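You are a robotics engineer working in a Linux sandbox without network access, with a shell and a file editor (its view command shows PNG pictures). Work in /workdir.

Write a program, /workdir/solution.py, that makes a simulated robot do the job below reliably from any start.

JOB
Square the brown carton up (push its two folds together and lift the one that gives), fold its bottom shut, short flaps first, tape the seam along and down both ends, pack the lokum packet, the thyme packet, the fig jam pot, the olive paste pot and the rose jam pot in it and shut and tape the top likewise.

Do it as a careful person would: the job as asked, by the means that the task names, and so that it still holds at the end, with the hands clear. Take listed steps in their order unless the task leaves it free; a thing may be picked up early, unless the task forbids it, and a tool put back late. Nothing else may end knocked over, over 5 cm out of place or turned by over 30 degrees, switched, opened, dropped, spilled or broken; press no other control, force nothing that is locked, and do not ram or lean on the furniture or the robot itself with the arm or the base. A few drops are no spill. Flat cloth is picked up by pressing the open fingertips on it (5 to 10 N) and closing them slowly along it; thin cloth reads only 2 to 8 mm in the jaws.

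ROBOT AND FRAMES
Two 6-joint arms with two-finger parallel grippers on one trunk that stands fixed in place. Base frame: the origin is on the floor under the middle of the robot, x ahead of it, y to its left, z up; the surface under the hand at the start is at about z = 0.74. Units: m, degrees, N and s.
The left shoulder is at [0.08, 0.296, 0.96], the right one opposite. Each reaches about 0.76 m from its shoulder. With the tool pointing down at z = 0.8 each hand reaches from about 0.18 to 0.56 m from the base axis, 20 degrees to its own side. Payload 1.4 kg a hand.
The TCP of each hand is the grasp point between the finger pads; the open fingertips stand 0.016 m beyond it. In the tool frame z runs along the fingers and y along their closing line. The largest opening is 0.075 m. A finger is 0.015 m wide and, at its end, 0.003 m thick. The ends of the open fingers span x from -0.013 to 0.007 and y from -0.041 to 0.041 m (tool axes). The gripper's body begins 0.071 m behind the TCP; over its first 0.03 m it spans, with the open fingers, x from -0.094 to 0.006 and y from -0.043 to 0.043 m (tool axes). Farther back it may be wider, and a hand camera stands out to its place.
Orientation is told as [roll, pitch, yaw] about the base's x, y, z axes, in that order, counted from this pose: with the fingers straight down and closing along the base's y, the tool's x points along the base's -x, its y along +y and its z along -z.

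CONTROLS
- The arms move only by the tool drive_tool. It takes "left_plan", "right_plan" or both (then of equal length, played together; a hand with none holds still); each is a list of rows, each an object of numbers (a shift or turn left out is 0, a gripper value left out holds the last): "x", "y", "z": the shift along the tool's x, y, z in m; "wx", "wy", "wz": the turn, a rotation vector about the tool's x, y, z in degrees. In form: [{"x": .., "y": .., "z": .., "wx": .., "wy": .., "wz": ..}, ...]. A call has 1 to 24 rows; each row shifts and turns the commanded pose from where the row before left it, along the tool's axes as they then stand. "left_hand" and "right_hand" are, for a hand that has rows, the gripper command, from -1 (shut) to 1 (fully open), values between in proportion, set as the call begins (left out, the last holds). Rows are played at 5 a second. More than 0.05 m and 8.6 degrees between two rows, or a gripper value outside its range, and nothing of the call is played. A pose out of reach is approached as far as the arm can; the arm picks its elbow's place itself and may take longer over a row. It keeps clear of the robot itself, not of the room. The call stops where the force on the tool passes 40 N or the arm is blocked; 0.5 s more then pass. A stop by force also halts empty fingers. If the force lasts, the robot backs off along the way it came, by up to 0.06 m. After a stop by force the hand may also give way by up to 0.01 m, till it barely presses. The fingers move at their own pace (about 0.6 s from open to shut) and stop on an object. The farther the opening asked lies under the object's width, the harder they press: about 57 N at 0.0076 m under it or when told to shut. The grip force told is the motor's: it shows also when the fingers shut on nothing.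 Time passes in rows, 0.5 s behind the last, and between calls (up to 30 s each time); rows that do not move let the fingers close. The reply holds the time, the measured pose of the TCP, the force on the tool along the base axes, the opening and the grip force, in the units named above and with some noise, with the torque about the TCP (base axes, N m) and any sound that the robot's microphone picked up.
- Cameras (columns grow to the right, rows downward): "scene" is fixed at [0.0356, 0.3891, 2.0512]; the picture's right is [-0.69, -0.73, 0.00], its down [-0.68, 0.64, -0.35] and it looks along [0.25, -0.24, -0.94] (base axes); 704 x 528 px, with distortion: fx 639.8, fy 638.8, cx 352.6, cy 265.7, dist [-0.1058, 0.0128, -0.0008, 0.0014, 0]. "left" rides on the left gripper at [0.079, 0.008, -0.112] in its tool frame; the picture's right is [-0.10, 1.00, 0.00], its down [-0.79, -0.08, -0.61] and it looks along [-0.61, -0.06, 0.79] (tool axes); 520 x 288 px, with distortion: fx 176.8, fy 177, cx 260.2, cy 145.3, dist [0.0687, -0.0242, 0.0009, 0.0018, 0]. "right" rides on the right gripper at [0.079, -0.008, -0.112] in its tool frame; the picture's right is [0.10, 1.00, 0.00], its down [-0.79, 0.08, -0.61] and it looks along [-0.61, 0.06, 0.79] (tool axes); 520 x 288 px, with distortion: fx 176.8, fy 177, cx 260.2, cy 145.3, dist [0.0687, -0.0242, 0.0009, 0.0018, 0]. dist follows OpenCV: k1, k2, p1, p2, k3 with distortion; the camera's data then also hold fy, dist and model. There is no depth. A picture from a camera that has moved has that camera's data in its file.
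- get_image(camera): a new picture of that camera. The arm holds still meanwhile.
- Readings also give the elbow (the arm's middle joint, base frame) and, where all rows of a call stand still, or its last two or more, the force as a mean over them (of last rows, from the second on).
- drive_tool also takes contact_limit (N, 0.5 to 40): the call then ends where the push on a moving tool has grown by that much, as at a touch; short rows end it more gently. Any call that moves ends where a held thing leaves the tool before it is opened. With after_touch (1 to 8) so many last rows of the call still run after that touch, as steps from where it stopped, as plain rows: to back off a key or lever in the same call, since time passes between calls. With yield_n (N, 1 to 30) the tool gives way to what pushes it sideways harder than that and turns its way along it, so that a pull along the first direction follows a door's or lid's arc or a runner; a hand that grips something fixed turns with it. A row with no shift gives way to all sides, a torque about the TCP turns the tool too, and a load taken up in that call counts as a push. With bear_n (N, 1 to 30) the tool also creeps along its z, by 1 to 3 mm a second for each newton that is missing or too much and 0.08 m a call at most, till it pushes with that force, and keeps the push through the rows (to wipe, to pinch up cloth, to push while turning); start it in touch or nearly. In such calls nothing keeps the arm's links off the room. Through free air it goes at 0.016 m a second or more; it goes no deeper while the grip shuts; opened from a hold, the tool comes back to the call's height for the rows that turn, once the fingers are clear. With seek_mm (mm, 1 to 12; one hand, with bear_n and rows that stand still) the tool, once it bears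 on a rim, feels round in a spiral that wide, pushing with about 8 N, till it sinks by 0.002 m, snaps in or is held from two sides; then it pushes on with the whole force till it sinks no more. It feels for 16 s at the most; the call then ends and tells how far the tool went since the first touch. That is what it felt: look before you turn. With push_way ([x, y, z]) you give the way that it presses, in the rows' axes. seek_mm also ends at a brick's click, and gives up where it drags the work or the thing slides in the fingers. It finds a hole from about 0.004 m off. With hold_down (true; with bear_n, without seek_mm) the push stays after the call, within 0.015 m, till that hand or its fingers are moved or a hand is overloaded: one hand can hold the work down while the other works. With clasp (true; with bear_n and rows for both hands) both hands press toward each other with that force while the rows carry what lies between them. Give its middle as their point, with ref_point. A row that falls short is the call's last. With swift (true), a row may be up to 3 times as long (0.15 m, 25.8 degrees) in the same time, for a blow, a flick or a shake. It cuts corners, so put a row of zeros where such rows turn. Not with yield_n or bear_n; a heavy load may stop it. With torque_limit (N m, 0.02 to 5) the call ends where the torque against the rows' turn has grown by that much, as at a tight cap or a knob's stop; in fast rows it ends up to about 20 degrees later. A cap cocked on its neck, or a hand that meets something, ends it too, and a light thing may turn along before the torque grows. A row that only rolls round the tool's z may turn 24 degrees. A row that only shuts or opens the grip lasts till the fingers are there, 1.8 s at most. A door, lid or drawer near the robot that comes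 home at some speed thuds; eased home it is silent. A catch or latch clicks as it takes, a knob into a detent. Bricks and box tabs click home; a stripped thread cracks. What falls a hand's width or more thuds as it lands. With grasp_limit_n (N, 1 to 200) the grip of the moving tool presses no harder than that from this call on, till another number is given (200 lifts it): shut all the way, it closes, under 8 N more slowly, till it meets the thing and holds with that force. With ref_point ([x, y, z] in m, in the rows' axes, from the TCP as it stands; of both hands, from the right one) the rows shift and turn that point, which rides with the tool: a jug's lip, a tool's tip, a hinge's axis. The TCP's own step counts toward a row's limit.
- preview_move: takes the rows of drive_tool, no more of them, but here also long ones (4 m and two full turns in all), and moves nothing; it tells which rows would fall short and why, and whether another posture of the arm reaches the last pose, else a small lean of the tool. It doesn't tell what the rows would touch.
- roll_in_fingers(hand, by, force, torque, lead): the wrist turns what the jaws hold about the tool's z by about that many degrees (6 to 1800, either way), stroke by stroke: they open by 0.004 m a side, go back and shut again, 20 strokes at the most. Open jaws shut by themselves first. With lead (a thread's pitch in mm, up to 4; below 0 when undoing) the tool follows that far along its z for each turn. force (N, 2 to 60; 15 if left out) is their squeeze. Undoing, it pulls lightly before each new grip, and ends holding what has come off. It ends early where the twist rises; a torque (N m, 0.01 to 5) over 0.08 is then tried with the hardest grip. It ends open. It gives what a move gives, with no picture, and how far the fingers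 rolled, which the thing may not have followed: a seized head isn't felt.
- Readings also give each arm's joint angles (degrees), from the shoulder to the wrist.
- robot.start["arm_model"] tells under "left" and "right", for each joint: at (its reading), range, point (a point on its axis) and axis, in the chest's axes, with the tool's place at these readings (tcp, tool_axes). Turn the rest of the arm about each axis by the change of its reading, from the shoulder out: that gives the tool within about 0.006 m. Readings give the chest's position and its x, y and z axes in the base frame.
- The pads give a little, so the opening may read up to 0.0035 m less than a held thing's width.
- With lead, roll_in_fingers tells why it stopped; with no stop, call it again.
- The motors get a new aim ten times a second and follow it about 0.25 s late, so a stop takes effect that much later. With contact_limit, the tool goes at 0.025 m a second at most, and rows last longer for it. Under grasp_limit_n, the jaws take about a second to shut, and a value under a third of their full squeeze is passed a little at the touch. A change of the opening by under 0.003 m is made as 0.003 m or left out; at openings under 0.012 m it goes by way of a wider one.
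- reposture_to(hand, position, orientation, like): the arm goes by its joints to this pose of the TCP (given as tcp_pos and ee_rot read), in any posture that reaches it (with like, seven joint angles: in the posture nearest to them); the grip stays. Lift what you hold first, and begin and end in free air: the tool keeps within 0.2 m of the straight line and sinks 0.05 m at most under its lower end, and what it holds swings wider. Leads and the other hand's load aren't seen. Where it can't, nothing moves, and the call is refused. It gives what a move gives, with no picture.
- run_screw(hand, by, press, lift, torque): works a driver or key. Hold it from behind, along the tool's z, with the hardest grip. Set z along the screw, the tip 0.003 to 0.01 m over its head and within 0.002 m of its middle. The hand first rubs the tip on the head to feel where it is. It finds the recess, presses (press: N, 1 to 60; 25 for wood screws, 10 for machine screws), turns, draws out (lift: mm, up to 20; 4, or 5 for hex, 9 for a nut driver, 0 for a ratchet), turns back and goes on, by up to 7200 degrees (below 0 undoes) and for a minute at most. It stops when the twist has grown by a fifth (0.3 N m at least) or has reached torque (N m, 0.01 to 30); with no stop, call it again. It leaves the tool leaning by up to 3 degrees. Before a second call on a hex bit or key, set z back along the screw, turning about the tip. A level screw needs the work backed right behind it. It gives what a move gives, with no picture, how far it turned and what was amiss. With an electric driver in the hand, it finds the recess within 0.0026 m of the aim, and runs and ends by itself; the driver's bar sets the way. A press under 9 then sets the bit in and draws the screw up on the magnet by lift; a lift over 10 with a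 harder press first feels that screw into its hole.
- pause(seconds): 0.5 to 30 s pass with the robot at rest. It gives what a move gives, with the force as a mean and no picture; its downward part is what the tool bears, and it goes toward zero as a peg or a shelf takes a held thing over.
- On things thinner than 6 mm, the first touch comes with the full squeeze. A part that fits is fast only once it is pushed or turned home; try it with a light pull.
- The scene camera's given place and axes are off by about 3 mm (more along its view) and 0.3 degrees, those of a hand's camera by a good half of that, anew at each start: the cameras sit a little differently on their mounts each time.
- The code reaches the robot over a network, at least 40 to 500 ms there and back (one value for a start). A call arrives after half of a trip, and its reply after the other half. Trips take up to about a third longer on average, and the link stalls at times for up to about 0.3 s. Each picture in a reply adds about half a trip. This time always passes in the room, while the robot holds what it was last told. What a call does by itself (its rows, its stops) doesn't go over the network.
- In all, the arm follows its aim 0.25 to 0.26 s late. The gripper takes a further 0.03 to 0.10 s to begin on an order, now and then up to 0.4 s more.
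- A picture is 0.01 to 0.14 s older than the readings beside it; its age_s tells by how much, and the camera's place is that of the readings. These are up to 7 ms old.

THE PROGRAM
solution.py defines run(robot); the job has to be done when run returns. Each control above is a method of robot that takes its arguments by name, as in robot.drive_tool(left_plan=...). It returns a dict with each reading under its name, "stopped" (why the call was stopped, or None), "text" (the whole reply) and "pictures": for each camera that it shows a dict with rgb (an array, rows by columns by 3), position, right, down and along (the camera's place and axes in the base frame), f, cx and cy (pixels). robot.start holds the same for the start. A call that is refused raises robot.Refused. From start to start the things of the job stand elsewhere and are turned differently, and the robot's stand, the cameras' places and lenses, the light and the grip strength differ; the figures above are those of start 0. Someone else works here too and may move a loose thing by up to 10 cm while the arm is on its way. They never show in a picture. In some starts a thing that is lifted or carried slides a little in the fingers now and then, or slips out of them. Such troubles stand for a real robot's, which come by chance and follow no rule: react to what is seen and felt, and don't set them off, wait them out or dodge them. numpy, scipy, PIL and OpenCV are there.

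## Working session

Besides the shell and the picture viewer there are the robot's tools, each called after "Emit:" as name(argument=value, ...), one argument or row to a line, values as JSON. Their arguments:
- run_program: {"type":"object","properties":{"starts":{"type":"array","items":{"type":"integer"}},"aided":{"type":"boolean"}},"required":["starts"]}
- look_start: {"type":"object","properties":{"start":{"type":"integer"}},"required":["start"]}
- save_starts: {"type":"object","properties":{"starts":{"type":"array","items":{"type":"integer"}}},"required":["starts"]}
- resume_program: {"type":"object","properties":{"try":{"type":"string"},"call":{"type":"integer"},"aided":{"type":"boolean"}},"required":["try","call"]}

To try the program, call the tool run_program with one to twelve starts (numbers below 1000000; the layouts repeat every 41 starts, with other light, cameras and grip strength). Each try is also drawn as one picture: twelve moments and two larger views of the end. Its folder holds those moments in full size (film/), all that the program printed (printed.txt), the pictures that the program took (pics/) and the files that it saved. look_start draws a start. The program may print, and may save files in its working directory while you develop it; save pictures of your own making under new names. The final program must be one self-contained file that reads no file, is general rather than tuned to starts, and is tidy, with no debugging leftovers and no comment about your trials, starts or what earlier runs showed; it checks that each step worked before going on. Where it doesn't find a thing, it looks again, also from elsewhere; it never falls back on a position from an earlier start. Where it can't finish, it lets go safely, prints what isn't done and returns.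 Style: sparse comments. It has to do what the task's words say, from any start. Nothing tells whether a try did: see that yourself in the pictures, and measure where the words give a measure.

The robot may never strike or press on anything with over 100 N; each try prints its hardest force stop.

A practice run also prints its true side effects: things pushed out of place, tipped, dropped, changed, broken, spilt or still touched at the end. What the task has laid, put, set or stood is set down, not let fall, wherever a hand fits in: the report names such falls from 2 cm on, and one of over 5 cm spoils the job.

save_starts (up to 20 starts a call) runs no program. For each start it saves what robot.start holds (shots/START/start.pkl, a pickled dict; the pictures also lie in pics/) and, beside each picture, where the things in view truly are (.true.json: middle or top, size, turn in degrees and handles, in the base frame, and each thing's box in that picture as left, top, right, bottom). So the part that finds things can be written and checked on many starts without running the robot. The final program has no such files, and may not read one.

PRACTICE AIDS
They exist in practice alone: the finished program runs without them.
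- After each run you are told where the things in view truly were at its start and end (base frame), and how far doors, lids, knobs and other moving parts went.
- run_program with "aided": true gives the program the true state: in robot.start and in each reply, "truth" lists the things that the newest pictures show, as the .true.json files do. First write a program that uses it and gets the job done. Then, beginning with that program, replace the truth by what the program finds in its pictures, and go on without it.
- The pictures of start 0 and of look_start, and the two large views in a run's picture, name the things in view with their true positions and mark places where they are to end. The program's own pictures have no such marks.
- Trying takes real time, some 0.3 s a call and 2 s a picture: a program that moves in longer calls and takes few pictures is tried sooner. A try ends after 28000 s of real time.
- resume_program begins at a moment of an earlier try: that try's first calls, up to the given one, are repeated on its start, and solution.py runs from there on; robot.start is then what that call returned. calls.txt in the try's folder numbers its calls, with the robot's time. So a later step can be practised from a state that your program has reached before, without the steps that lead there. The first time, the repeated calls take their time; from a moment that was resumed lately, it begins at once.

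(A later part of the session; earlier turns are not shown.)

Emit:
run_program(
  starts=[79,43,64,96,85,143,48,50],
  aided=true,
)

```text
start 79: the program ran to its end; ended at 1360 s after 822 calls; force stops 0; side effects: none; picture: runs/085_start79/film.png
truly, at the start (base frame, m): brown carton middle [0.336, -0.141, 0.742], turned -79.0 degrees; lokum packet middle [0.295, 0.153, 0.759], turned 34.0 degrees; brown carton inside top [0.292, -0.149, 0.813], turned -79.0 degrees; thyme packet middle [0.394, 0.22, 0.761], turned 34.0 degrees; fig jam pot middle [0.226, 0.201, 0.765], turned 34.0 degrees; olive paste pot middle [0.293, 0.246, 0.765], turned 34.0 degrees; rose jam pot middle [0.359, 0.29, 0.765], turned 34.0 degrees; brown carton left wall middle [0.331, -0.111, 0.748], turned to 2.0 degrees (shut 90.0, open 0.0); brown carton left bottom flap middle [0.25, -0.126, 0.748], turned to 0.0 degrees (shut 90.0, open 0.0); cream gift tray middle [0.326, 0.222, 0.746], turned 34.0 degrees; brown carton front bottom flap middle [0.251, -0.156, 0.742], turned to 0.0 degrees (shut 90.0, open 0.0); brown carton left top flap middle [0.412, -0.096, 0.748], turned to 0.0 degrees (shut 90.0, open 0.0); brown carton front top flap middle [0.421, -0.125, 0.742], turned to 0.0 degrees (shut 90.0, open 0.0); brown carton back wall middle [0.362, -0.278, 0.751], turned to 178.0 degrees (shut 90.0, open 0.0); brown carton back bottom flap middle [0.277, -0.294, 0.751], turned to 0.0 degrees (shut 90.0, open 0.0); brown carton back top flap middle [0.447, -0.262, 0.751], turned to 0.0 degrees (shut 90.0, open 0.0)
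truly, at the end (base frame, m): brown carton middle [0.34, -0.111, 0.792], turned 132.0 degrees; cream gift tray middle [0.327, 0.222, 0.746], turned 34.0 degrees
truly, parts that move: brown carton left wall turns from 90 (shut) to 0 (open) degrees: 2 at the start, 2 to 116.2 on the way, 87.2 at the end; brown carton left bottom flap turns from 90 (shut) to 0 (open) degrees: 0 at the start, -0.2 to 148.6 on the way, 89.7 at the end; brown carton front bottom flap turns from 90 (shut) to 0 (open) degrees: 0 at the start, -3.5 to 90.3 on the way, 90 at the end; brown carton left top flap turns from 90 (shut) to 0 (open) degrees: 0 at the start, -71.1 to 123.7 on the way, 90 at the end; brown carton front top flap turns from 90 (shut) to 0 (open) degrees: 0 at the start, -2.6 to 90.3 on the way, 90.3 at the end; brown carton back wall turns from 90 (shut) to 0 (open) degrees: 178 at the start, 63.8 to 178 on the way, 92.8 at the end; brown carton back bottom flap turns from 90 (shut) to 0 (open) degrees: 0 at the start, -3.2 to 90.7 on the way, 90 at the end; brown carton back top flap turns from 90 (shut) to 0 (open) degrees: 0 at the start, -3.3 to 90.4 on the way, 90.3 at the end

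start 43: the program ran to its end; ended at 254 s after 110 calls; force stops 0; side effects: none; picture: runs/085_start43/film.png
truly, at the start (base frame, m): brown carton middle [0.449, -0.208, 0.742], turned -71.0 degrees; lokum packet middle [0.652, 0.232, 0.759], turned -142.0 degrees; brown carton inside top [0.407, -0.222, 0.813], turned -71.0 degrees; thyme packet middle [0.557, 0.159, 0.761], turned -142.0 degrees; fig jam pot middle [0.724, 0.188, 0.765], turned -142.0 degrees; olive paste pot middle [0.66, 0.14, 0.765], turned -142.0 degrees; rose jam pot middle [0.597, 0.091, 0.765], turned -142.0 degrees; brown carton left bottom flap middle [0.361, -0.206, 0.748], turned to 0.0 degrees (shut 90.0, open 0.0); brown carton left wall middle [0.439, -0.18, 0.748], turned to 2.0 degrees (shut 90.0, open 0.0); brown carton front bottom flap middle [0.367, -0.236, 0.742], turned to 0.0 degrees (shut 90.0, open 0.0); brown carton left top flap middle [0.517, -0.153, 0.748], turned to 0.0 degrees (shut 90.0, open 0.0); brown carton front top flap middle [0.531, -0.18, 0.742], turned to 0.0 degrees (shut 90.0, open 0.0); brown carton back bottom flap middle [0.413, -0.368, 0.751], turned to 0.0 degrees (shut 90.0, open 0.0); brown carton back wall middle [0.494, -0.341, 0.751], turned to 178.0 degrees (shut 90.0, open 0.0); brown carton back top flap middle [0.576, -0.313, 0.751], turned to 0.0 degrees (shut 90.0, open 0.0); carton leaflet middle [0.771, -0.236, 0.873], turned -93.0 degrees
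truly, at the end (base frame, m): lokum packet middle [0.652, 0.232, 0.759], turned -142.0 degrees; brown carton inside top [0.407, -0.222, 0.813], turned -71.0 degrees; thyme packet middle [0.557, 0.159, 0.761], turned -142.0 degrees; fig jam pot middle [0.724, 0.188, 0.765], turned -142.0 degrees; olive paste pot middle [0.66, 0.14, 0.765], turned -142.0 degrees; rose jam pot middle [0.597, 0.091, 0.765], turned -142.0 degrees; brown carton back bottom flap middle [0.413, -0.368, 0.751], turned to 0.0 degrees (shut 90.0, open 0.0); brown carton back wall middle [0.494, -0.341, 0.751], turned to 178.0 degrees (shut 90.0, open 0.0); red tape gun middle [0.564, -0.609, 0.769], turned 9.0 degrees; brown carton front bottom flap middle [0.367, -0.236, 0.742], turned to 0.0 degrees (shut 90.0, open 0.0); brown carton left bottom flap middle [0.361, -0.206, 0.748], turned to 0.0 degrees (shut 90.0, open 0.0)
truly, parts that move: brown carton left bottom flap turns from 90 (shut) to 0 (open) degrees: 0 at the start, 0 to 0 on the way, 0 at the end; brown carton left wall turns from 90 (shut) to 0 (open) degrees: 2 at the start, 2 to 2 on the way, 2 at the end; brown carton front bottom flap turns from 90 (shut) to 0 (open) degrees: 0 at the start, 0 to 0 on the way, 0 at the end; brown carton left top flap turns from 90 (shut) to 0 (open) degrees: 0 at the start, 0 to 0 on the way, 0 at the end; brown carton front top flap turns from 90 (shut) to 0 (open) degrees: 0 at the start, 0 to 0 on the way, 0 at the end; brown carton back bottom flap turns from 90 (shut) to 0 (open) degrees: 0 at the start, 0 to 0 on the way, 0 at the end; brown carton back wall turns from 90 (shut) to 0 (open) degrees: 178 at the start, 178 to 178 on the way, 178 at the end; brown carton back top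 flap turns from 90 (shut) to 0 (open) degrees: 0 at the start, 0 to 0 on the way, 0 at the end
EXC Trouble(Trouble('the left hand cannot get there'))

start 64: the program ran to its end; ended at 1598 s after 893 calls; force stops 0; side effects: none; picture: runs/085_start64/film.png
truly, at the start (base frame, m): brown carton middle [0.502, -0.218, 0.742], turned -105.0 degrees; lokum packet middle [0.583, 0.041, 0.759], turned 101.0 degrees; brown carton inside top [0.459, -0.207, 0.813], turned -105.0 degrees; thyme packet middle [0.56, 0.159, 0.761], turned 101.0 degrees; fig jam pot middle [0.512, -0.003, 0.765], turned 101.0 degrees; olive paste pot middle [0.497, 0.075, 0.765], turned 101.0 degrees; rose jam pot middle [0.482, 0.154, 0.765], turned 101.0 degrees; brown carton front bottom flap middle [0.419, -0.196, 0.742], turned to 0.0 degrees (shut 90.0, open 0.0); brown carton left bottom flap middle [0.43, -0.168, 0.748], turned to 0.0 degrees (shut 90.0, open 0.0); brown carton back bottom flap middle [0.382, -0.331, 0.751], turned to 0.0 degrees (shut 90.0, open 0.0); brown carton left wall middle [0.51, -0.189, 0.748], turned to 2.0 degrees (shut 90.0, open 0.0); brown carton back wall middle [0.466, -0.353, 0.751], turned to 178.0 degrees (shut 90.0, open 0.0); brown carton left top flap middle [0.59, -0.21, 0.748], turned to 0.0 degrees (shut 90.0, open 0.0); brown carton front top flap middle [0.586, -0.241, 0.742], turned to 0.0 degrees (shut 90.0, open 0.0); brown carton back top flap middle [0.549, -0.376, 0.751], turned to 0.0 degrees (shut 90.0, open 0.0); cream gift tray middle [0.531, 0.097, 0.746], turned 101.0 degrees
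truly, at the end (base frame, m): brown carton middle [0.406, -0.197, 0.792], turned 134.0 degrees; red tape gun middle [0.565, -0.61, 0.769], turned 19.0 degrees; brown carton front top flap middle [0.432, -0.173, 0.843], turned to 90.3 degrees (shut 90.0, open 0.0)
truly, parts that move: brown carton front bottom flap turns from 90 (shut) to 0 (open) degrees: 0 at the start, -3.3 to 90.3 on the way, 90 at the end; brown carton left bottom flap turns from 90 (shut) to 0 (open) degrees: 0 at the start, 0 to 148 on the way, 89.7 at the end; brown carton back bottom flap turns from 90 (shut) to 0 (open) degrees: 0 at the start, -3 to 90.7 on the way, 90 at the end; brown carton left wall turns from 90 (shut) to 0 (open) degrees: 2 at the start, 2 to 116.6 on the way, 87.2 at the end; brown carton back wall turns from 90 (shut) to 0 (open) degrees: 178 at the start, 63.4 to 178 on the way, 92.8 at the end; brown carton left top flap turns from 90 (shut) to 0 (open) degrees: 0 at the start, -70 to 127.5 on the way, 90 at the end; brown carton front top flap turns from 90 (shut) to 0 (open) degrees: 0 at the start, -3.4 to 90.4 on the way, 90.3 at the end; brown carton back top flap turns from 90 (shut) to 0 (open) degrees: 0 at the start, -3.8 to 90.7 on the way, 90.3 at the end

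start 96: the program ran to its end; ended at 1269 s after 712 calls; force stops 0; side effects: w gifts was pushed out of place; w fig is still touched; picture: runs/085_start96/film.png
truly, at the start (base frame, m): brown carton middle [0.526, -0.293, 0.742], turned -82.0 degrees; lokum packet middle [0.568, -0.061, 0.759], turned 88.0 degrees; brown carton inside top [0.482, -0.299, 0.813], turned -82.0 degrees; thyme packet middle [0.571, 0.059, 0.761], turned 88.0 degrees; fig jam pot middle [0.489, -0.089, 0.765], turned 88.0 degrees; olive paste pot middle [0.491, -0.009, 0.765], turned 88.0 degrees; rose jam pot middle [0.494, 0.071, 0.765], turned 88.0 degrees; brown carton left bottom flap middle [0.44, -0.274, 0.748], turned to 0.0 degrees (shut 90.0, open 0.0); brown carton front bottom flap middle [0.44, -0.305, 0.742], turned to 0.0 degrees (shut 90.0, open 0.0); brown carton back bottom flap middle [0.46, -0.443, 0.751], turned to 0.0 degrees (shut 90.0, open 0.0); brown carton left wall middle [0.522, -0.263, 0.748], turned to 2.0 degrees (shut 90.0, open 0.0); brown carton back wall middle [0.545, -0.431, 0.751], turned to 178.0 degrees (shut 90.0, open 0.0); brown carton left top flap middle [0.604, -0.252, 0.748], turned to 0.0 degrees (shut 90.0, open 0.0); brown carton front top flap middle [0.612, -0.281, 0.742], turned to 0.0 degrees (shut 90.0, open 0.0); brown carton back top flap middle [0.631, -0.419, 0.751], turned to 0.0 degrees (shut 90.0, open 0.0)
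truly, at the end (base frame, m): brown carton middle [0.339, -0.084, 0.792], turned 135.0 degrees; lokum packet middle [0.328, -0.011, 0.762], turned 133.0 degrees; brown carton inside top [0.39, -0.033, 0.748], turned 135.0 degrees; thyme packet middle [0.399, 0.008, 0.763], turned 131.0 degrees; fig jam pot middle [0.411, -0.055, 0.793], turned 130.0 degrees; olive paste pot middle [0.506, 0.174, 0.765], turned 165.0 degrees; rose jam pot middle [0.429, 0.203, 0.765], turned 161.0 degrees; brown carton left wall middle [0.46, -0.104, 0.792], turned to 87.2 degrees (shut 90.0, open 0.0); brown carton left bottom flap middle [0.433, -0.079, 0.745], turned to 89.7 degrees (shut 90.0, open 0.0); brown carton front bottom flap middle [0.365, -0.059, 0.742], turned to 90.1 degrees (shut 90.0, open 0.0); brown carton back wall middle [0.437, 0.022, 0.792], turned to 92.8 degrees (shut 90.0, open 0.0); brown carton back bottom flap middle [0.412, -0.003, 0.742], turned to 90.1 degrees (shut 90.0, open 0.0); brown carton front top flap middle [0.339, -0.084, 0.879], turned to -1.3 degrees (shut 90.0, open 0.0); brown carton back top flap middle [0.437, 0.021, 0.879], turned to 1.0 degrees (shut 90.0, open 0.0); brown carton left top flap middle [0.475, -0.118, 0.868], turned to -37.1 degrees (shut 90.0, open 0.0); brown carton right bottom flap middle [0.343, 0.017, 0.745], turned to 89.7 degrees (shut 90.0, open 0.0)
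truly, parts that move: brown carton left bottom flap turns from 90 (shut) to 0 (open) degrees: 0 at the start, 0 to 141.8 on the way, 89.7 at the end; brown carton front bottom flap turns from 90 (shut) to 0 (open) degrees: 0 at the start, -3 to 90.3 on the way, 90.1 at the end; brown carton back bottom flap turns from 90 (shut) to 0 (open) degrees: 0 at the start, -2.4 to 90.4 on the way, 90.1 at the end; brown carton left wall turns from 90 (shut) to 0 (open) degrees: 2 at the start, 2 to 115.5 on the way, 87.2 at the end; brown carton back wall turns from 90 (shut) to 0 (open) degrees: 178 at the start, 64.5 to 178 on the way, 92.8 at the end; brown carton left top flap turns from 90 (shut) to 0 (open) degrees: 0 at the start, -66.4 to 0 on the way, -37.1 at the end; brown carton front top flap turns from 90 (shut) to 0 (open) degrees: 0 at the start, -2.7 to 1.6 on the way, -1.3 at the end; brown carton back top flap turns from 90 (shut) to 0 (open) degrees: 0 at the start, -4.9 to 1.3 on the way, 1 at the end
EXC Trouble(Trouble('the left arm finds no free way'))

start 85: the program ran to its end; ended at 2289 s after 1413 calls; force stops 0; side effects: none; picture: runs/085_start85/film.png
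truly, at the start (base frame, m): brown carton middle [0.555, -0.207, 0.742], turned -119.0 degrees; lokum packet middle [0.678, 0.186, 0.759], turned 162.0 degrees; brown carton inside top [0.516, -0.186, 0.813], turned -119.0 degrees; thyme packet middle [0.564, 0.223, 0.761], turned 162.0 degrees; fig jam pot middle [0.683, 0.103, 0.765], turned 162.0 degrees; olive paste pot middle [0.607, 0.127, 0.765], turned 162.0 degrees; rose jam pot middle [0.531, 0.152, 0.765], turned 162.0 degrees; brown carton front bottom flap middle [0.479, -0.165, 0.742], turned to 0.0 degrees (shut 90.0, open 0.0); brown carton left bottom flap middle [0.497, -0.141, 0.748], turned to 0.0 degrees (shut 90.0, open 0.0); brown carton back bottom flap middle [0.411, -0.287, 0.751], turned to 0.0 degrees (shut 90.0, open 0.0); brown carton right bottom flap middle [0.4, -0.316, 0.744], turned to -0.0 degrees (shut 90.0, open 0.0); brown carton left wall middle [0.569, -0.181, 0.748], turned to 2.0 degrees (shut 90.0, open 0.0); brown carton back wall middle [0.486, -0.33, 0.751], turned to 178.0 degrees (shut 90.0, open 0.0); brown carton left top flap middle [0.641, -0.221, 0.748], turned to 0.0 degrees (shut 90.0, open 0.0); brown carton front top flap middle [0.63, -0.25, 0.742], turned to 0.0 degrees (shut 90.0, open 0.0); brown carton back top flap middle [0.562, -0.372, 0.751], turned to 0.0 degrees (shut 90.0, open 0.0)
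truly, at the end (base frame, m): brown carton middle [0.369, -0.127, 0.792], turned 135.0 degrees; red tape gun middle [0.555, -0.604, 0.769], turned 12.0 degrees
truly, parts that move: brown carton front bottom flap turns from 90 (shut) to 0 (open) degrees: 0 at the start, -2.9 to 90.3 on the way, 90 at the end; brown carton left bottom flap turns from 90 (shut) to 0 (open) degrees: 0 at the start, 0 to 145.2 on the way, 89.7 at the end; brown carton back bottom flap turns from 90 (shut) to 0 (open) degrees: 0 at the start, -3.3 to 90.7 on the way, 90 at the end; brown carton right bottom flap turns from 90 (shut) to 0 (open) degrees: -0 at the start, -0 to 139.5 on the way, 89.7 at the end; brown carton left wall turns from 90 (shut) to 0 (open) degrees: 2 at the start, 2 to 115.8 on the way, 87.2 at the end; brown carton back wall turns from 90 (shut) to 0 (open) degrees: 178 at the start, 64.2 to 178 on the way, 92.8 at the end; brown carton left top flap turns from 90 (shut) to 0 (open) degrees: 0 at the start, -70.8 to 127.6 on the way, 90 at the end; brown carton front top flap turns from 90 (shut) to 0 (open) degrees: 0 at the start, -4.6 to 90.3 on the way, 90.3 at the end

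start 143: the program ran to its end; ended at 1690 s after 969 calls; force stops 0; side effects: none; picture: runs/085_start143/film.png
truly, at the start (base frame, m): brown carton middle [0.504, -0.127, 0.742], turned -119.0 degrees; lokum packet middle [0.743, 0.311, 0.759], turned -161.0 degrees; brown carton inside top [0.465, -0.105, 0.813], turned -119.0 degrees; thyme packet middle [0.629, 0.272, 0.761], turned -161.0 degrees; fig jam pot middle [0.796, 0.247, 0.765], turned -161.0 degrees; olive paste pot middle [0.721, 0.221, 0.765], turned -161.0 degrees; rose jam pot middle [0.645, 0.195, 0.765], turned -161.0 degrees; brown carton front bottom flap middle [0.428, -0.085, 0.742], turned to 0.0 degrees (shut 90.0, open 0.0); brown carton back bottom flap middle [0.361, -0.208, 0.751], turned to 0.0 degrees (shut 90.0, open 0.0); brown carton left bottom flap middle [0.446, -0.061, 0.748], turned to 0.0 degrees (shut 90.0, open 0.0); brown carton back wall middle [0.437, -0.25, 0.751], turned to 178.0 degrees (shut 90.0, open 0.0); brown carton left wall middle [0.519, -0.1, 0.748], turned to 2.0 degrees (shut 90.0, open 0.0); brown carton left top flap middle [0.591, -0.14, 0.748], turned to 0.0 degrees (shut 90.0, open 0.0); brown carton front top flap middle [0.58, -0.168, 0.742], turned to 0.0 degrees (shut 90.0, open 0.0); brown carton back top flap middle [0.513, -0.291, 0.751], turned to 0.0 degrees (shut 90.0, open 0.0)
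truly, at the end (base frame, m): brown carton middle [0.371, -0.127, 0.792], turned 137.0 degrees
truly, parts that move: brown carton front bottom flap turns from 90 (shut) to 0 (open) degrees: 0 at the start, -3.4 to 90.3 on the way, 90 at the end; brown carton back bottom flap turns from 90 (shut) to 0 (open) degrees: 0 at the start, -3 to 90.5 on the way, 90 at the end; brown carton left bottom flap turns from 90 (shut) to 0 (open) degrees: 0 at the start, 0 to 146.5 on the way, 89.7 at the end; brown carton back wall turns from 90 (shut) to 0 (open) degrees: 178 at the start, 64.8 to 178 on the way, 92.8 at the end; brown carton left wall turns from 90 (shut) to 0 (open) degrees: 2 at the start, 2 to 115.2 on the way, 87.2 at the end; brown carton left top flap turns from 90 (shut) to 0 (open) degrees: 0 at the start, -71.7 to 124 on the way, 90 at the end; brown carton front top flap turns from 90 (shut) to 0 (open) degrees: 0 at the start, -3.4 to 90.3 on the way, 90.3 at the end; brown carton back top flap turns from 90 (shut) to 0 (open) degrees: 0 at the start, -2.8 to 90.6 on the way, 90.3 at the end

start 48: the program ran to its end; ended at 1388 s after 801 calls; force stops 0; side effects: none; picture: runs/085_start48/film.png
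truly, at the start (base frame, m): brown carton middle [0.494, -0.031, 0.742], turned -129.0 degrees; lokum packet middle [0.555, 0.394, 0.759], turned -168.0 degrees; brown carton inside top [0.459, -0.003, 0.813], turned -129.0 degrees; thyme packet middle [0.437, 0.37, 0.761], turned -168.0 degrees; fig jam pot middle [0.6, 0.324, 0.765], turned -168.0 degrees; olive paste pot middle [0.521, 0.308, 0.765], turned -168.0 degrees; rose jam pot middle [0.443, 0.292, 0.765], turned -168.0 degrees; brown carton back bottom flap middle [0.338, -0.085, 0.751], turned to 0.0 degrees (shut 90.0, open 0.0); brown carton right bottom flap middle [0.322, -0.111, 0.744], turned to -0.0 degrees (shut 90.0, open 0.0); brown carton front bottom flap middle [0.427, 0.023, 0.742], turned to 0.0 degrees (shut 90.0, open 0.0); brown carton back wall middle [0.405, -0.14, 0.751], turned to 178.0 degrees (shut 90.0, open 0.0); brown carton left bottom flap middle [0.449, 0.044, 0.748], turned to 0.0 degrees (shut 90.0, open 0.0); brown carton left wall middle [0.513, -0.008, 0.748], turned to 2.0 degrees (shut 90.0, open 0.0); brown carton back top flap middle [0.472, -0.194, 0.751], turned to 0.0 degrees (shut 90.0, open 0.0); brown carton front top flap middle [0.561, -0.086, 0.742], turned to 0.0 degrees (shut 90.0, open 0.0); brown carton left top flap middle [0.577, -0.06, 0.748], turned to 0.0 degrees (shut 90.0, open 0.0)
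truly, at the end (base frame, m): brown carton middle [0.363, -0.135, 0.792], turned 136.0 degrees; red tape gun middle [0.555, -0.464, 0.769], turned 19.0 degrees
truly, parts that move: brown carton back bottom flap turns from 90 (shut) to 0 (open) degrees: 0 at the start, -3.4 to 90.7 on the way, 90 at the end; brown carton right bottom flap turns from 90 (shut) to 0 (open) degrees: -0 at the start, -0 to 137.2 on the way, 89.7 at the end; brown carton front bottom flap turns from 90 (shut) to 0 (open) degrees: 0 at the start, -3.5 to 90.3 on the way, 90 at the end; brown carton back wall turns from 90 (shut) to 0 (open) degrees: 178 at the start, 64.5 to 178 on the way, 92.8 at the end; brown carton left bottom flap turns from 90 (shut) to 0 (open) degrees: 0 at the start, 0 to 146.3 on the way, 89.7 at the end; brown carton left wall turns from 90 (shut) to 0 (open) degrees: 2 at the start, 2 to 115.5 on the way, 87.2 at the end; brown carton back top flap turns from 90 (shut) to 0 (open) degrees: 0 at the start, -2 to 90.5 on the way, 90.3 at the end; brown carton front top flap turns from 90 (shut) to 0 (open) degrees: 0 at the start, -2.7 to 89.3 on the way, 89.2 at the end

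start 50: the program ran to its end; ended at 1345 s after 796 calls; force stops 0; side effects: none; picture: runs/085_start50/film.png
truly, at the start (base frame, m): brown carton middle [0.386, -0.129, 0.742], turned -78.0 degrees; lokum packet middle [0.424, 0.166, 0.759], turned 30.0 degrees; brown carton inside top [0.342, -0.138, 0.813], turned -78.0 degrees; thyme packet middle [0.527, 0.226, 0.761], turned 30.0 degrees; fig jam pot middle [0.358, 0.218, 0.765], turned 30.0 degrees; olive paste pot middle [0.428, 0.258, 0.765], turned 30.0 degrees; rose jam pot middle [0.497, 0.298, 0.765], turned 30.0 degrees; brown carton left bottom flap middle [0.299, -0.116, 0.748], turned to 0.0 degrees (shut 90.0, open 0.0); brown carton front bottom flap middle [0.301, -0.146, 0.742], turned to 0.0 degrees (shut 90.0, open 0.0); brown carton left wall middle [0.38, -0.099, 0.748], turned to 2.0 degrees (shut 90.0, open 0.0); brown carton left top flap middle [0.46, -0.083, 0.748], turned to 0.0 degrees (shut 90.0, open 0.0); brown carton back bottom flap middle [0.329, -0.283, 0.751], turned to 0.0 degrees (shut 90.0, open 0.0); brown carton front top flap middle [0.47, -0.111, 0.742], turned to 0.0 degrees (shut 90.0, open 0.0); brown carton back wall middle [0.414, -0.266, 0.751], turned to 178.0 degrees (shut 90.0, open 0.0); brown carton back top flap middle [0.498, -0.248, 0.751], turned to 0.0 degrees (shut 90.0, open 0.0); carton leaflet middle [0.691, -0.16, 0.873], turned -86.0 degrees
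truly, at the end (base frame, m): brown carton middle [0.365, -0.132, 0.792], turned 136.0 degrees
truly, parts that move: brown carton left bottom flap turns from 90 (shut) to 0 (open) degrees: 0 at the start, 0 to 146.6 on the way, 89.7 at the end; brown carton front bottom flap turns from 90 (shut) to 0 (open) degrees: 0 at the start, -3 to 90.3 on the way, 90 at the end; brown carton left wall turns from 90 (shut) to 0 (open) degrees: 2 at the start, 2 to 115.3 on the way, 87.2 at the end; brown carton left top flap turns from 90 (shut) to 0 (open) degrees: 0 at the start, -68.2 to 126.4 on the way, 90 at the end; brown carton back bottom flap turns from 90 (shut) to 0 (open) degrees: 0 at the start, -2.9 to 90.6 on the way, 90 at the end; brown carton front top flap turns from 90 (shut) to 0 (open) degrees: 0 at the start, -3.1 to 90.3 on the way, 90.3 at the end; brown carton back wall turns from 90 (shut) to 0 (open) degrees: 178 at the start, 64.7 to 178 on the way, 92.8 at the end; brown carton back top flap turns from 90 (shut) to 0 (open) degrees: 0 at the start, -2.7 to 90.7 on the way, 90.3 at the end
```

```bash
cd /workdir; cat lq.sh; ls runs/085_start43; cut -c1-260 runs/085_start43/log.txt | tail -50
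```

```text
#!/bin/bash
# lq.sh run [tail]: only what went wrong, then the last lines
for d in runs/$1*; do echo "--- $d $(grep -E '==' $d/log.txt | awk '{printf "%s:%s ",$3,substr($1,2)}') $(grep -E '==' $d/log.txt | tail -1 | cut -d' ' -f4-)"
grep -E 'BAD|STOP|REFUSED|TXT|choose|RETRY' $d/log.txt | grep -v -E 'heard: (rip|snap)(, (rip|snap))*$' | sed 's/err \[/[/; s/  */ /g' | cut -c1-${W:-130} | head -${N:-12}
if grep -q -E 'EXC|GAVE' $d/log.txt; then echo ...; grep -v -e '^    ' -e Traceback -e '^$' -e ' roll ' -e '  w ' -e 'harness.py' -e 'devjob.py' -e 'heard: rip$' $d/log.txt | tail -${2:-8} | sed 's/err \[/[/; s/  */ /g; s/ File "\/workdir\// /; s/", line / /' | cut -c1-${W:-130}; fi; done
calls.txt
film
film.png
log.txt
pics
printed.txt
sees.pkl
shots.pkl
solution.py
state_0.pkl
#57 loc tape  (564 -609 9.0) err (-1 6 0.8)  
#57 loc lokum (652 232 -142.0) err (-1 0 1.0)  
#62 loc tray (625 160 -142.0) err (-6 -5 -0.3)  
#62 loc thyme (557 159 -142.0) err (0 2 0.0)  
#62 loc lokum (652 232 -142.0) err (1 3 -2.0)  
#62 loc fig j (724 188 -142.0) err (1 4 0.0)  
#62 loc rose  (597 91 -142.0) err (1 0 0.0)  
#62 loc olive (660 140 -142.0) err (-1 2 0.0)  
#62 front 262 rear 684 flat (473 -275 19.1) l(472 -274 18.9) 2
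#62 == 0 t=154 cpu=23 real=191 rss=511
#62 choose (180, 45, np.float64(-0.049999999999999996), 1) [(44, 77, 18), (46, 17, 18), (45, 17, 18), (42, 17, 18), (37, 17, 18), (30, 17, 18), (20, 17, 18), (3, 17, 18), (-1, 50, 20)] [ 31.  75.  29.  58. 131.  61.]
#65 RETRY the left hand cannot get there clear_tray:246/slide_tray:228/slide:194/approach:80/approach:105 l(472 -274 18.9) 2 []
#75 over l(474 -275 19.2) 2 true l(472 -274 18.9) 2
#77 recovered
#77 choose (180, 45, np.float64(-0.049999999999999996), 1) [(44, 77, 18), (46, 17, 18), (45, 17, 18), (42, 17, 18), (37, 17, 18), (30, 17, 18), (20, 17, 18), (3, 17, 18), (-1, 50, 20)] [ 31.  75.  29.  58. 131.  61.]
#80 RETRY the left hand cannot get there clear_tray:246/slide_tray:228/slide:194/approach:80/approach:105 l(472 -274 18.9) 2 []
#90 over l(473 -275 19.2) 2 true l(472 -274 18.9) 2
#92 recovered
#92 choose (180, 45, np.float64(-0.049999999999999996), 1) [(44, 77, 18), (46, 17, 18), (45, 17, 18), (42, 17, 18), (37, 17, 18), (30, 17, 18), (20, 17, 18), (3, 17, 18), (-1, 50, 20)] [ 31.  75.  29.  58. 131.  61.]
#95 RETRY the left hand cannot get there clear_tray:246/slide_tray:228/slide:194/approach:80/approach:105 l(472 -274 18.9) 2 []
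#105 over l(474 -274 19.3) 1 true l(472 -274 18.9) 2
#107 recovered
#107 choose (180, 45, np.float64(-0.049999999999999996), 1) [(44, 77, 18), (46, 17, 18), (45, 17, 18), (42, 17, 18), (37, 17, 18), (30, 17, 18), (20, 17, 18), (3, 17, 18), (-1, 50, 20)] [ 31.  75.  29.  58. 131.  61.]
#110 RETRY the left hand cannot get there clear_tray:246/slide_tray:228/slide:194/approach:80/approach:105 l(472 -274 18.9) 2 []
#110 EXC = aims(self.approach(hand, grips(), aims, width, look, space=self.space(hand, (name, *along)), cost=cost))
               ~~~~~~~~~~~~~^^^^^^^^^^^^^^^^^^^^^^^^^^^^^^^^^^^^^^^^^^^^^^^^^^^^^^^^^^^^^^^^^^^^^^^^^^^^^^^^^^^^^
  File "/workdir/devjob.py", line 80, in approach
    r=super().approach(hand,options,*a,**k)
  File "/workdir/work.py", line 105, in approach
    raise Trouble(f'the {hand} hand cannot get there')
core.Trouble: the left hand cannot get there

The above exception was the direct cause of the following exception:

Traceback (most recent call last):
  File "/workdir/harness.py", line 63, in guarded
    try: f()
         ~^^
  File "/workdir/devjob.py", line 148, in go
    else: job.do(getattr(job,STEPS[k]))
          ~~~~~~^^^^^^^^^^^^^^^^^^^^^^^
  File "/workdir/steps.py", line 763, in do
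    raise Trouble(trouble) from trouble
core.Trouble: the left hand cannot get there
```

```bash
cd /workdir && cut -c1-300 runs/085_start96/log.txt | tail -45
```

```text
#682 see pack_good s(388 -31 44.4) 93 -1,-37,1,-37 err [3, 4] [ 1. -0.]  
#683   w l 0.0455 10.2 [397, -42, 844] 10
#684   w l 0.0455 9.7 [397, -42, 844] 2
#685   w l 0.0455 9.5 [396, -43, 844] 2
#686   w l 0.0455 10.0 [398, -44, 848] 2
#687   w l 0.0455 9.8 [407, -56, 814] 7
#688 note put fig jam pot [-5, -33, 55] 23 tip [-1, -35, 62]
#691 RETRY the fig jam pot does not get to the floor of the carton pack_good:679 s(388 -31 44.4) 93 -1,-37,1,-37 [('fig jam pot', [411, -54, 795], 130.0, 23)]
#692   w l 0.0455 9.7 [409, -55, 814] 3
#693   w l 0.0455 10.2 [408, -56, 814] 0
#694   w l 0.0455 10.0 [408, -56, 814] 0
#695   w l 0.0455 10.0 [408, -56, 814] 0
#698 RETRY the left arm finds no free way recover:78/recover:741/let_go:737/put_down:110/travel:95/find_way:102 s(388 -31 44.4) 93 -1,-37,1,-37 [('fig jam pot', [411, -55, 793], 130.0, 24)]
#699   w l 0.0455 9.6 [409, -56, 814] 2
#700   w l 0.0455 10.2 [409, -56, 814] 0
#701   w l 0.0455 9.7 [409, -56, 814] 0
#702   w l 0.0455 10.1 [409, -56, 814] 0
#705 RETRY the left arm finds no free way recover:78/recover:741/let_go:737/put_down:110/travel:95/find_way:102 s(388 -31 44.4) 93 -1,-37,1,-37 [('fig jam pot', [411, -55, 793], 130.0, 24)]
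#706   w l 0.0455 10.0 [409, -56, 813] 2
#707   w l 0.0455 9.8 [409, -56, 813] 0
#708   w l 0.0455 9.5 [409, -56, 813] 0
#709   w l 0.0455 9.8 [409, -56, 813] 0
#712 RETRY the left arm finds no free way recover:78/recover:741/let_go:737/put_down:110/travel:95/find_way:102 s(388 -31 44.4) 93 -1,-37,1,-37 [('fig jam pot', [411, -55, 793], 130.0, 24)]
#712 EXC table.py", line 110, in put_down
    self.travel(hand, pose + 0.08 * Z, skip=['tray'])
    ~~~~~~~~~~~^^^^^^^^^^^^^^^^^^^^^^^^^^^^^^^^^^^^^^
  File "/workdir/work.py", line 95, in travel
    way = find_way(arm, arm.solve(arm.aim.pose), arm.solve(pose_of(goal)), self.space(hand, skip), balls, margin)
  File "/workdir/plan.py", line 102, in find_way
    raise Trouble(f'the {arm.hand} arm finds no free way')
core.Trouble: the left arm finds no free way

The above exception was the direct cause of the following exception:

Traceback (most recent call last):
  File "/workdir/harness.py", line 63, in guarded
    try: f()
         ~^^
  File "/workdir/devjob.py", line 144, in go
    try: job.do(partial(job.pack_good,name))
         ~~~~~~^^^^^^^^^^^^^^^^^^^^^^^^^^^^^
  File "/workdir/steps.py", line 763, in do
    raise Trouble(trouble) from trouble
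core.Trouble: the left arm finds no free way
```

```bash
cd /workdir && grep -n -v '  w ' runs/085_start96/log.txt | grep -A40 '== 6' | cut -c1-200 | head -50; grep -E "note (put|left)" runs/08[1345]*/log.txt | grep fig | cut -c1-150 | sed 's/runs\///; s/\/log.txt:#[0-9]* note//' | awk '{print}' | grep put | head -40; cat pn.py; cat plan.py
```

```text
203:#498 == 6 t=904 cpu=68 real=1221 rss=510
204:#503 see take_flap s(378 -88 57.2) 93 1,0,1,1 err [3, 4] [-0.  2.]  
205:#503 opt take_flap [0, -40, -1]
206:#515 see shift s(391 -31 44.2) 93 -1,0,1,1 err [4, 3] [0. 0.]  
207:#518 see splay s(391 -31 44.2) 93 -1,0,1,1 err [3, 3] [-0. -0.]  
208:#521 see splay s(391 -31 44.2) 93 -1,0,1,1 err [2, 1] [-0. -1.]  
209:#523 swp -10 l[2,-3,3][0,1,0] r[6,1,1][0,-1,0] gap (73, 29, 28)
210:#524 swp -25 l[1,-6,5][0,3,-2] r[6,2,2][-1,-3,-1] gap (93, 29, 28)
211:#525 swp -25 l[1,-4,1][0,3,-4] r[6,0,1][-1,-3,-1] gap (95, 29, 28)
212:#526 swp -40 l[1,-3,0][-1,3,-5] r[-2,1,-2][-2,-3,-2] gap (104, 29, 28)
213:#527 swp -55 l[0,2,-3][-1,3,-6] r[-2,1,-3][-2,-3,-3] gap (110, 29, 28)
214:#528 swp -70 l[0,1,-2][-1,2,-6] r[-1,1,-1][-2,-2,-3] gap (106, 29, 28)
215:#533 see splay s(391 -31 44.2) 93 -1,-37,1,-37 err [3, 4] [-0.  0.]  
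216:#537 loc thyme (468 276 160.0) err (6 5 1.0)  
217:#537 opt pack_good [180, 0]
220:#547 see pack_good s(391 -31 44.2) 93 -1,-37,1,-37 err [3, 4] [1. 0.]  
224:#551 note put thyme packet [26, 56, 27] 10 tip [29, 25, 37]
225:#554 note left thyme packet [28, 56, 23] 5 tip [-1, -30, 215]
226:#558 loc lokum (581 236 160.0) err (6 6 1.0)  
227:#558 opt pack_good [180, 20]
230:#568 see pack_good s(366 -7 46.6) 93 -1,-37,1,-37 err [5, 8] [-3.  3.]  
231:#571 RETRY the carton is not in its place for packing pack_good:672 s(366 -7 46.6) 93 -1,-37,1,-37 [('lokum packet', [398, -36, 949], 137.0, 5)]
240:#586 over s(370 -4 46.7) 93 -4,-37,4,-37 true s(366 -7 46.6) 93 -1,-37,1,-37
241:#587 recovered
242:#596 lie lokum spot [29, 6] (0, 0) (3 5 162.8) [0.95 0.84] true [581, 240, 759] tilt 0 yaw 163.0 
243:#601 see take_flap s(366 -7 46.6) 93 -1,-37,1,-37 err [2, 3] [ 0. -1.]  
244:#601 opt take_flap [0, -20, -1]
245:#613 see shift s(390 -31 45.2) 93 -1,-37,1,-37 err [3, 3] [ 1. -1.]  
246:#617 loc lokum (581 240 163.0) err (5 6 0.0)  
247:#617 opt pack_good [180, 30]
249:#627 RETRY what the hand held has slipped out pack_good:668/take_good:67/take_good:162/lift:105/move:62/move:51/move:373 s(390 -31 45.2) 93 -1,-37,1,-37 [('lokum packet', [577, 243, 759], 161.0, 0
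250:#636 over s(394 -28 44.9) 93 -4,-36,2,-37 true s(390 -31 45.2) 93 -1,-37,1,-37
251:#637 recovered
252:#646 lie lokum spot [33, 3] (0, 0) (3 5 161.3) [0.93 0.84] true [577, 243, 759] tilt 0 yaw 161.0 
253:#650 loc lokum (577 243 161.0) err (5 4 2.0)  
254:#650 opt pack_good [180, 25]
257:#660 see pack_good s(390 -31 45.2) 93 -1,-37,1,-37 err [4, 3] [1. 0.]  
261:#664 note put lokum packet [-32, 58, 35] 22 tip [-28, 34, 30]
262:#667 note left lokum packet [-34, 59, 22] 0 tip [2, -28, 209]
263:#671 loc fig j (580 152 161.0) err (4 4 0.0)  
264:#671 opt pack_good [-15.33, 25.0]
081_start102 put fig jam pot [1, -22, 41] 19 tip [0, -20, 48]
081_start23 put fig jam pot [3, -22, 36] 1 tip [0, -17, 43]
081_start24 put fig jam pot [-1, -17, 34] 10 tip [1, -21, 43]
081_start25 put fig jam pot [6, -17, 33] 1 tip [1, -15, 43]
081_start26 put fig jam pot [0, -18, 31] 1 tip [2, -19, 42]
081_start27 put fig jam pot [-6, -10, 33] 11 tip [0, -19, 40]
081_start44 put fig jam pot [3, -21, 39] 10 tip [0, -22, 48]
081_start94 put fig jam pot [-3, -17, 29] 1 tip [-2, -17, 39]
083_start28 put fig jam pot [-3, -22, 32] 1 tip [0, -17, 41]
083_start29 put fig jam pot [1, -18, 29] 1 tip [0, -19, 39]
083_start30 put fig jam pot [4, -15, 32] 2 tip [-1, -15, 41]
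083_start31 put fig jam pot [0, -12, 29] 1 tip [-1, -17, 40]
083_start33 put fig jam pot [1, -22, 33] 1 tip [-1, -15, 42]
083_start35 put fig jam pot [0, -11, 31] 2 tip [-2, -15, 40]
083_start36 put fig jam pot [0, -23, 33] 11 tip [1, -21, 43]
084_start100 put fig jam pot [2, -14, 31] 0 tip [-1, -17, 41]
084_start101 put fig jam pot [-1, -17, 41] 1 tip [-1, -21, 47]
084_start32 put fig jam pot [-1, -24, 39] 15 tip [0, -24, 50]
084_start37 put fig jam pot [-4, -13, 32] 8 tip [-2, -19, 45]
084_start39 put fig jam pot [-1, -19, 33] 1 tip [-1, -15, 42]
084_start55 put fig jam pot [0, -15, 31] 12 tip [0, -16, 42]
084_start76 put fig jam pot [-3, -14, 33] 1 tip [0, -18, 43]
085_start143 put fig jam pot [0, -18, 34] 20 tip [1, -18, 45]
085_start48 put fig jam pot [-4, -7, 38] 11 tip [1, -19, 48]
085_start50 put fig jam pot [-3, -11, 30] 1 tip [-2, -14, 41]
085_start64 put fig jam pot [6, -24, 33] 5 tip [0, -17, 42]
085_start79 put fig jam pot [4, -16, 34] 1 tip [0, -16, 44]
085_start85 put fig jam pot [6, -23, 32] 10 tip [0, -15, 42]
085_start96 put fig jam pot [-5, -33, 55] 23 tip [-1, -35, 62]
# pn.py run cols width n1 n2:crop ... : pictures by CALL number
import sys,glob,os,pickle,cv2,numpy as np
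sys.path.insert(0,'/workdir'); import harness
from dev import save,sheet
d=sorted(glob.glob(f'/workdir/runs/{sys.argv[1]}*'))[0]; S=pickle.load(open(d+'/shots.pkl','rb')); F=sorted(glob.glob(d+'/pics/*.png'),key=lambda f:int(os.path.basename(f).split('_')[0]))[-len(S):]
ims=[]
for a in sys.argv[4:]:
    n,_,c=a.partition(':')
    if n[0]=='f': f=sorted(glob.glob(f'{d}/film/{n[1:]}*.png'))[0]; cam='scene'
    else: k=min(range(len(S)),key=lambda k:abs(S[k]['n']-int(n))); f=F[k]; cam=S[k]['camera']; n=str(S[k]['n'])+cam[0]
    im=cv2.imread(f)[...,::-1]
    if cam!='scene': im=im[::-1,::-1]
    if c=='c': c='330,130,570,330' if cam=='scene' else '100,60,420,288'
    if c: x0,y0,x1,y1=map(int,c.split(',')); im=im[y0:y1,x0:x1]
    k=float(sys.argv[3])/im.shape[1]; im=cv2.resize(np.ascontiguousarray(im),None,fx=k,fy=k,interpolation=cv2.INTER_CUBIC if k>1 else cv2.INTER_AREA)
    im=(255*(im/255.)**.75).astype(np.uint8); cv2.putText(im,n,(4,14),0,.5,(0,255,255),1); ims.append(im)
save('/workdir/v/a.png',sheet(ims,int(sys.argv[2])))
from carton import *

# ---------------------------------------------------------------- keeping clear

TRUNK = [(Pose((0.04, 0, 0.875)), V(0.112, 0.42, 0.011)), (Pose((-0.04, 0, 1.2)), V(0.04, 0.04, 0.35))]
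# The arms stop this short of the trunk.
TRUNK_AIR = [(pose, half + 0.026) for pose, half in TRUNK]
TOP = (Pose((0.7, 0, TABLE - 0.5)), V(0.56, 1, 0.5))
FINGER = np.array([[-0.003, 0.002, 0.009, 0.008], [-0.008, 0.004, -0.008, 0.014], [-0.014, 0.007, -0.028, 0.02],
                   [-0.008, 0.014, -0.058, 0.018], [-0.04, 0.013, -0.052, 0.02], [-0.072, 0.013, -0.064, 0.02]])
PALM = np.array([[-0.015, 0.025, -0.085, 0.022], [-0.015, -0.025, -0.085, 0.022], [-0.072, 0.025, -0.085, 0.022],
                 [-0.072, -0.025, -0.085, 0.022], [-0.044, 0, -0.115, 0.036], [-0.044, 0, -0.1664, 0.04],
                 [0.085, 0, -0.118, 0.022], [0.035, 0, -0.115, 0.018]])
LINKS = np.array([[1 - t, t, 0, 0] for t in (0.33, 0.67, 1)] + [[0, 1 - t, t, 0] for t in (0.2, 0.4, 0.6, 0.8, 1)]
                 + [[0, 0, 0.5, 0.5]])
FINGERTIPS = [0, 1, 6, 7]


def hand_balls(width):
    finger = FINGER + V(0, width / 2, 0, 0)
    return np.vstack([finger, finger * V(1, -1, 1, 1), PALM])


def placed(pose, balls):
    return np.column_stack([pose @ balls[:, :3], balls[:, 3]])


def arm_balls(arm, q, balls):
    pose, points, spins = chain(arm.hand, q)
    links = np.column_stack([LINKS @ points[1:5], np.full(len(LINKS), 0.043)])
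    motor = np.append(points[4] + 0.055 * SIDE[arm.hand] * spins[4], 0.036)
    return placed(arm.base, np.vstack([placed(pose, balls), links, motor]))


def box_balls(pose, half, size=0.035):
    counts = np.ceil(half / size).astype(int)
    grid = np.meshgrid(*[((np.arange(n) + 0.5) / n * 2 - 1) * h for n, h in zip(counts, half)])
    centres = pose @ np.column_stack([part.ravel() for part in grid])
    return np.column_stack([centres, np.full(len(centres), 0.85 * np.linalg.norm(half / counts))])


class Space:
    def __init__(self, boxes, balls=None):
        self.p = np.array([pose.p for pose, _ in boxes])
        self.R = np.array([pose.R for pose, _ in boxes])
        self.half = np.array([half for _, half in boxes])
        self.balls = balls

    def clearance(self, balls):
        """For each ball, its distance to the nearest thing."""
        over = np.abs(np.einsum('nbi,bij->nbj', balls[:, None, :3] - self.p, self.R)) - self.half
        gap = (np.linalg.norm(np.maximum(over, 0), axis=2) + np.minimum(over.max(2), 0)).min(1)
        if self.balls is not None:
            apart = np.linalg.norm(balls[:, None, :3] - self.balls[:, :3], axis=2) - self.balls[:, 3]
            gap = np.minimum(gap, apart.min(1))
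        return gap - balls[:, 3]


def find_way(arm, start, goal, space, balls, margin=0.02):
    """Joint angles to pass through between two postures."""
    def gaps(q):
        body = arm_balls(arm, q, balls)
        shoulder = np.linalg.norm(body[:len(balls), :3] - arm.foot, axis=1) - balls[:, 3] - 0.06
        return np.append(space.clearance(body), shoulder.min())

    def span(a, b):
        return np.linalg.norm((a - b) * weight)

    def clear(q):
        need = margin
        for end, gap in zip((start, goal), ends):
            need = np.minimum(need, gap - 0.003 + 0.001 * span(q, end))
        return (gaps(q) >= need).all()

    def free(a, b):
        steps = np.linspace(a, b, int(span(a, b) / 2.5) + 2)
        return all(clear(q) for q in np.vstack([steps[2::4], steps[::4], steps[1::2]]))

    weight, ends = V(1, 1, 0.8, 0.5, 0.5, 0.3), [gaps(start), gaps(goal)]
    if free(start, goal):
        return [goal]
    rng = np.random.default_rng(0)
    low, high = LOW + 6 + V(0, 0, 34, 0, 0, 0), HIGH - 6
    trees = [[[start]], [[goal]]]
    for attempt in range(1500):
        mine, other = trees[attempt % 2], trees[1 - attempt % 2]
        aim = np.clip(start + rng.random() * (goal - start) + rng.normal(0, 10 + attempt / 30, 6) / weight, low, high)
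        base = min(mine, key=lambda way: span(way[-1], aim))
        q = base[-1] + (aim - base[-1]) * min(1, 25 / span(base[-1], aim))
        if not clear(q) or not free(base[-1], q):
            continue
        mine.append(base + [q])
        meet = min(other, key=lambda way: span(way[-1], q))
        if free(q, meet[-1]):
            way = mine[-1] + meet[::-1]
            way = way[::-1] if attempt % 2 else way
            short = []
            while len(way) > 1:
                way = way[next(k for k in range(len(way) - 1, 0, -1) if k == 1 or free(way[0], way[k])):]
                short.append(way[0])
            return short
    raise Trouble(f'the {arm.hand} arm finds no free way')
```

```bash
cd /workdir && sed -n '/#671 loc/,/#691/p' runs/085_start96/log.txt | cut -c1-200; grep -E "^ *(68[3-8])\b" runs/085_start96/calls.txt | cut -c1-250; python pn.py 085_start96 3 520 681:c 682 688 689:c 690 691
```

```text
#671 loc fig j (580 152 161.0) err (4 4 0.0)  
#671 opt pack_good [-15.33, 25.0]
#679   w l 0.0455 9.9 [572, 155, 832] 4
#680   w l 0.0455 9.7 [408, -46, 974] 24
#682 see pack_good s(388 -31 44.4) 93 -1,-37,1,-37 err [3, 4] [ 1. -0.]  
#683   w l 0.0455 10.2 [397, -42, 844] 10
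#684   w l 0.0455 9.7 [397, -42, 844] 2
#685   w l 0.0455 9.5 [396, -43, 844] 2
#686   w l 0.0455 10.0 [398, -44, 848] 2
#687   w l 0.0455 9.8 [407, -56, 814] 7
#688 note put fig jam pot [-5, -33, 55] 23 tip [-1, -35, 62]
#691 RETRY the fig jam pot does not get to the floor of the carton pack_good:679 s(388 -31 44.4) 93 -1,-37,1,-37 [('fig jam pot', [411, -54, 795], 130.0, 23)]
683 1235.6 s drive_tool
684 1236.8 s drive_tool
685 1238.0 s drive_tool
686 1239.2 s drive_tool
687 1241.4 s drive_tool
688 1241.7 s get_image
```

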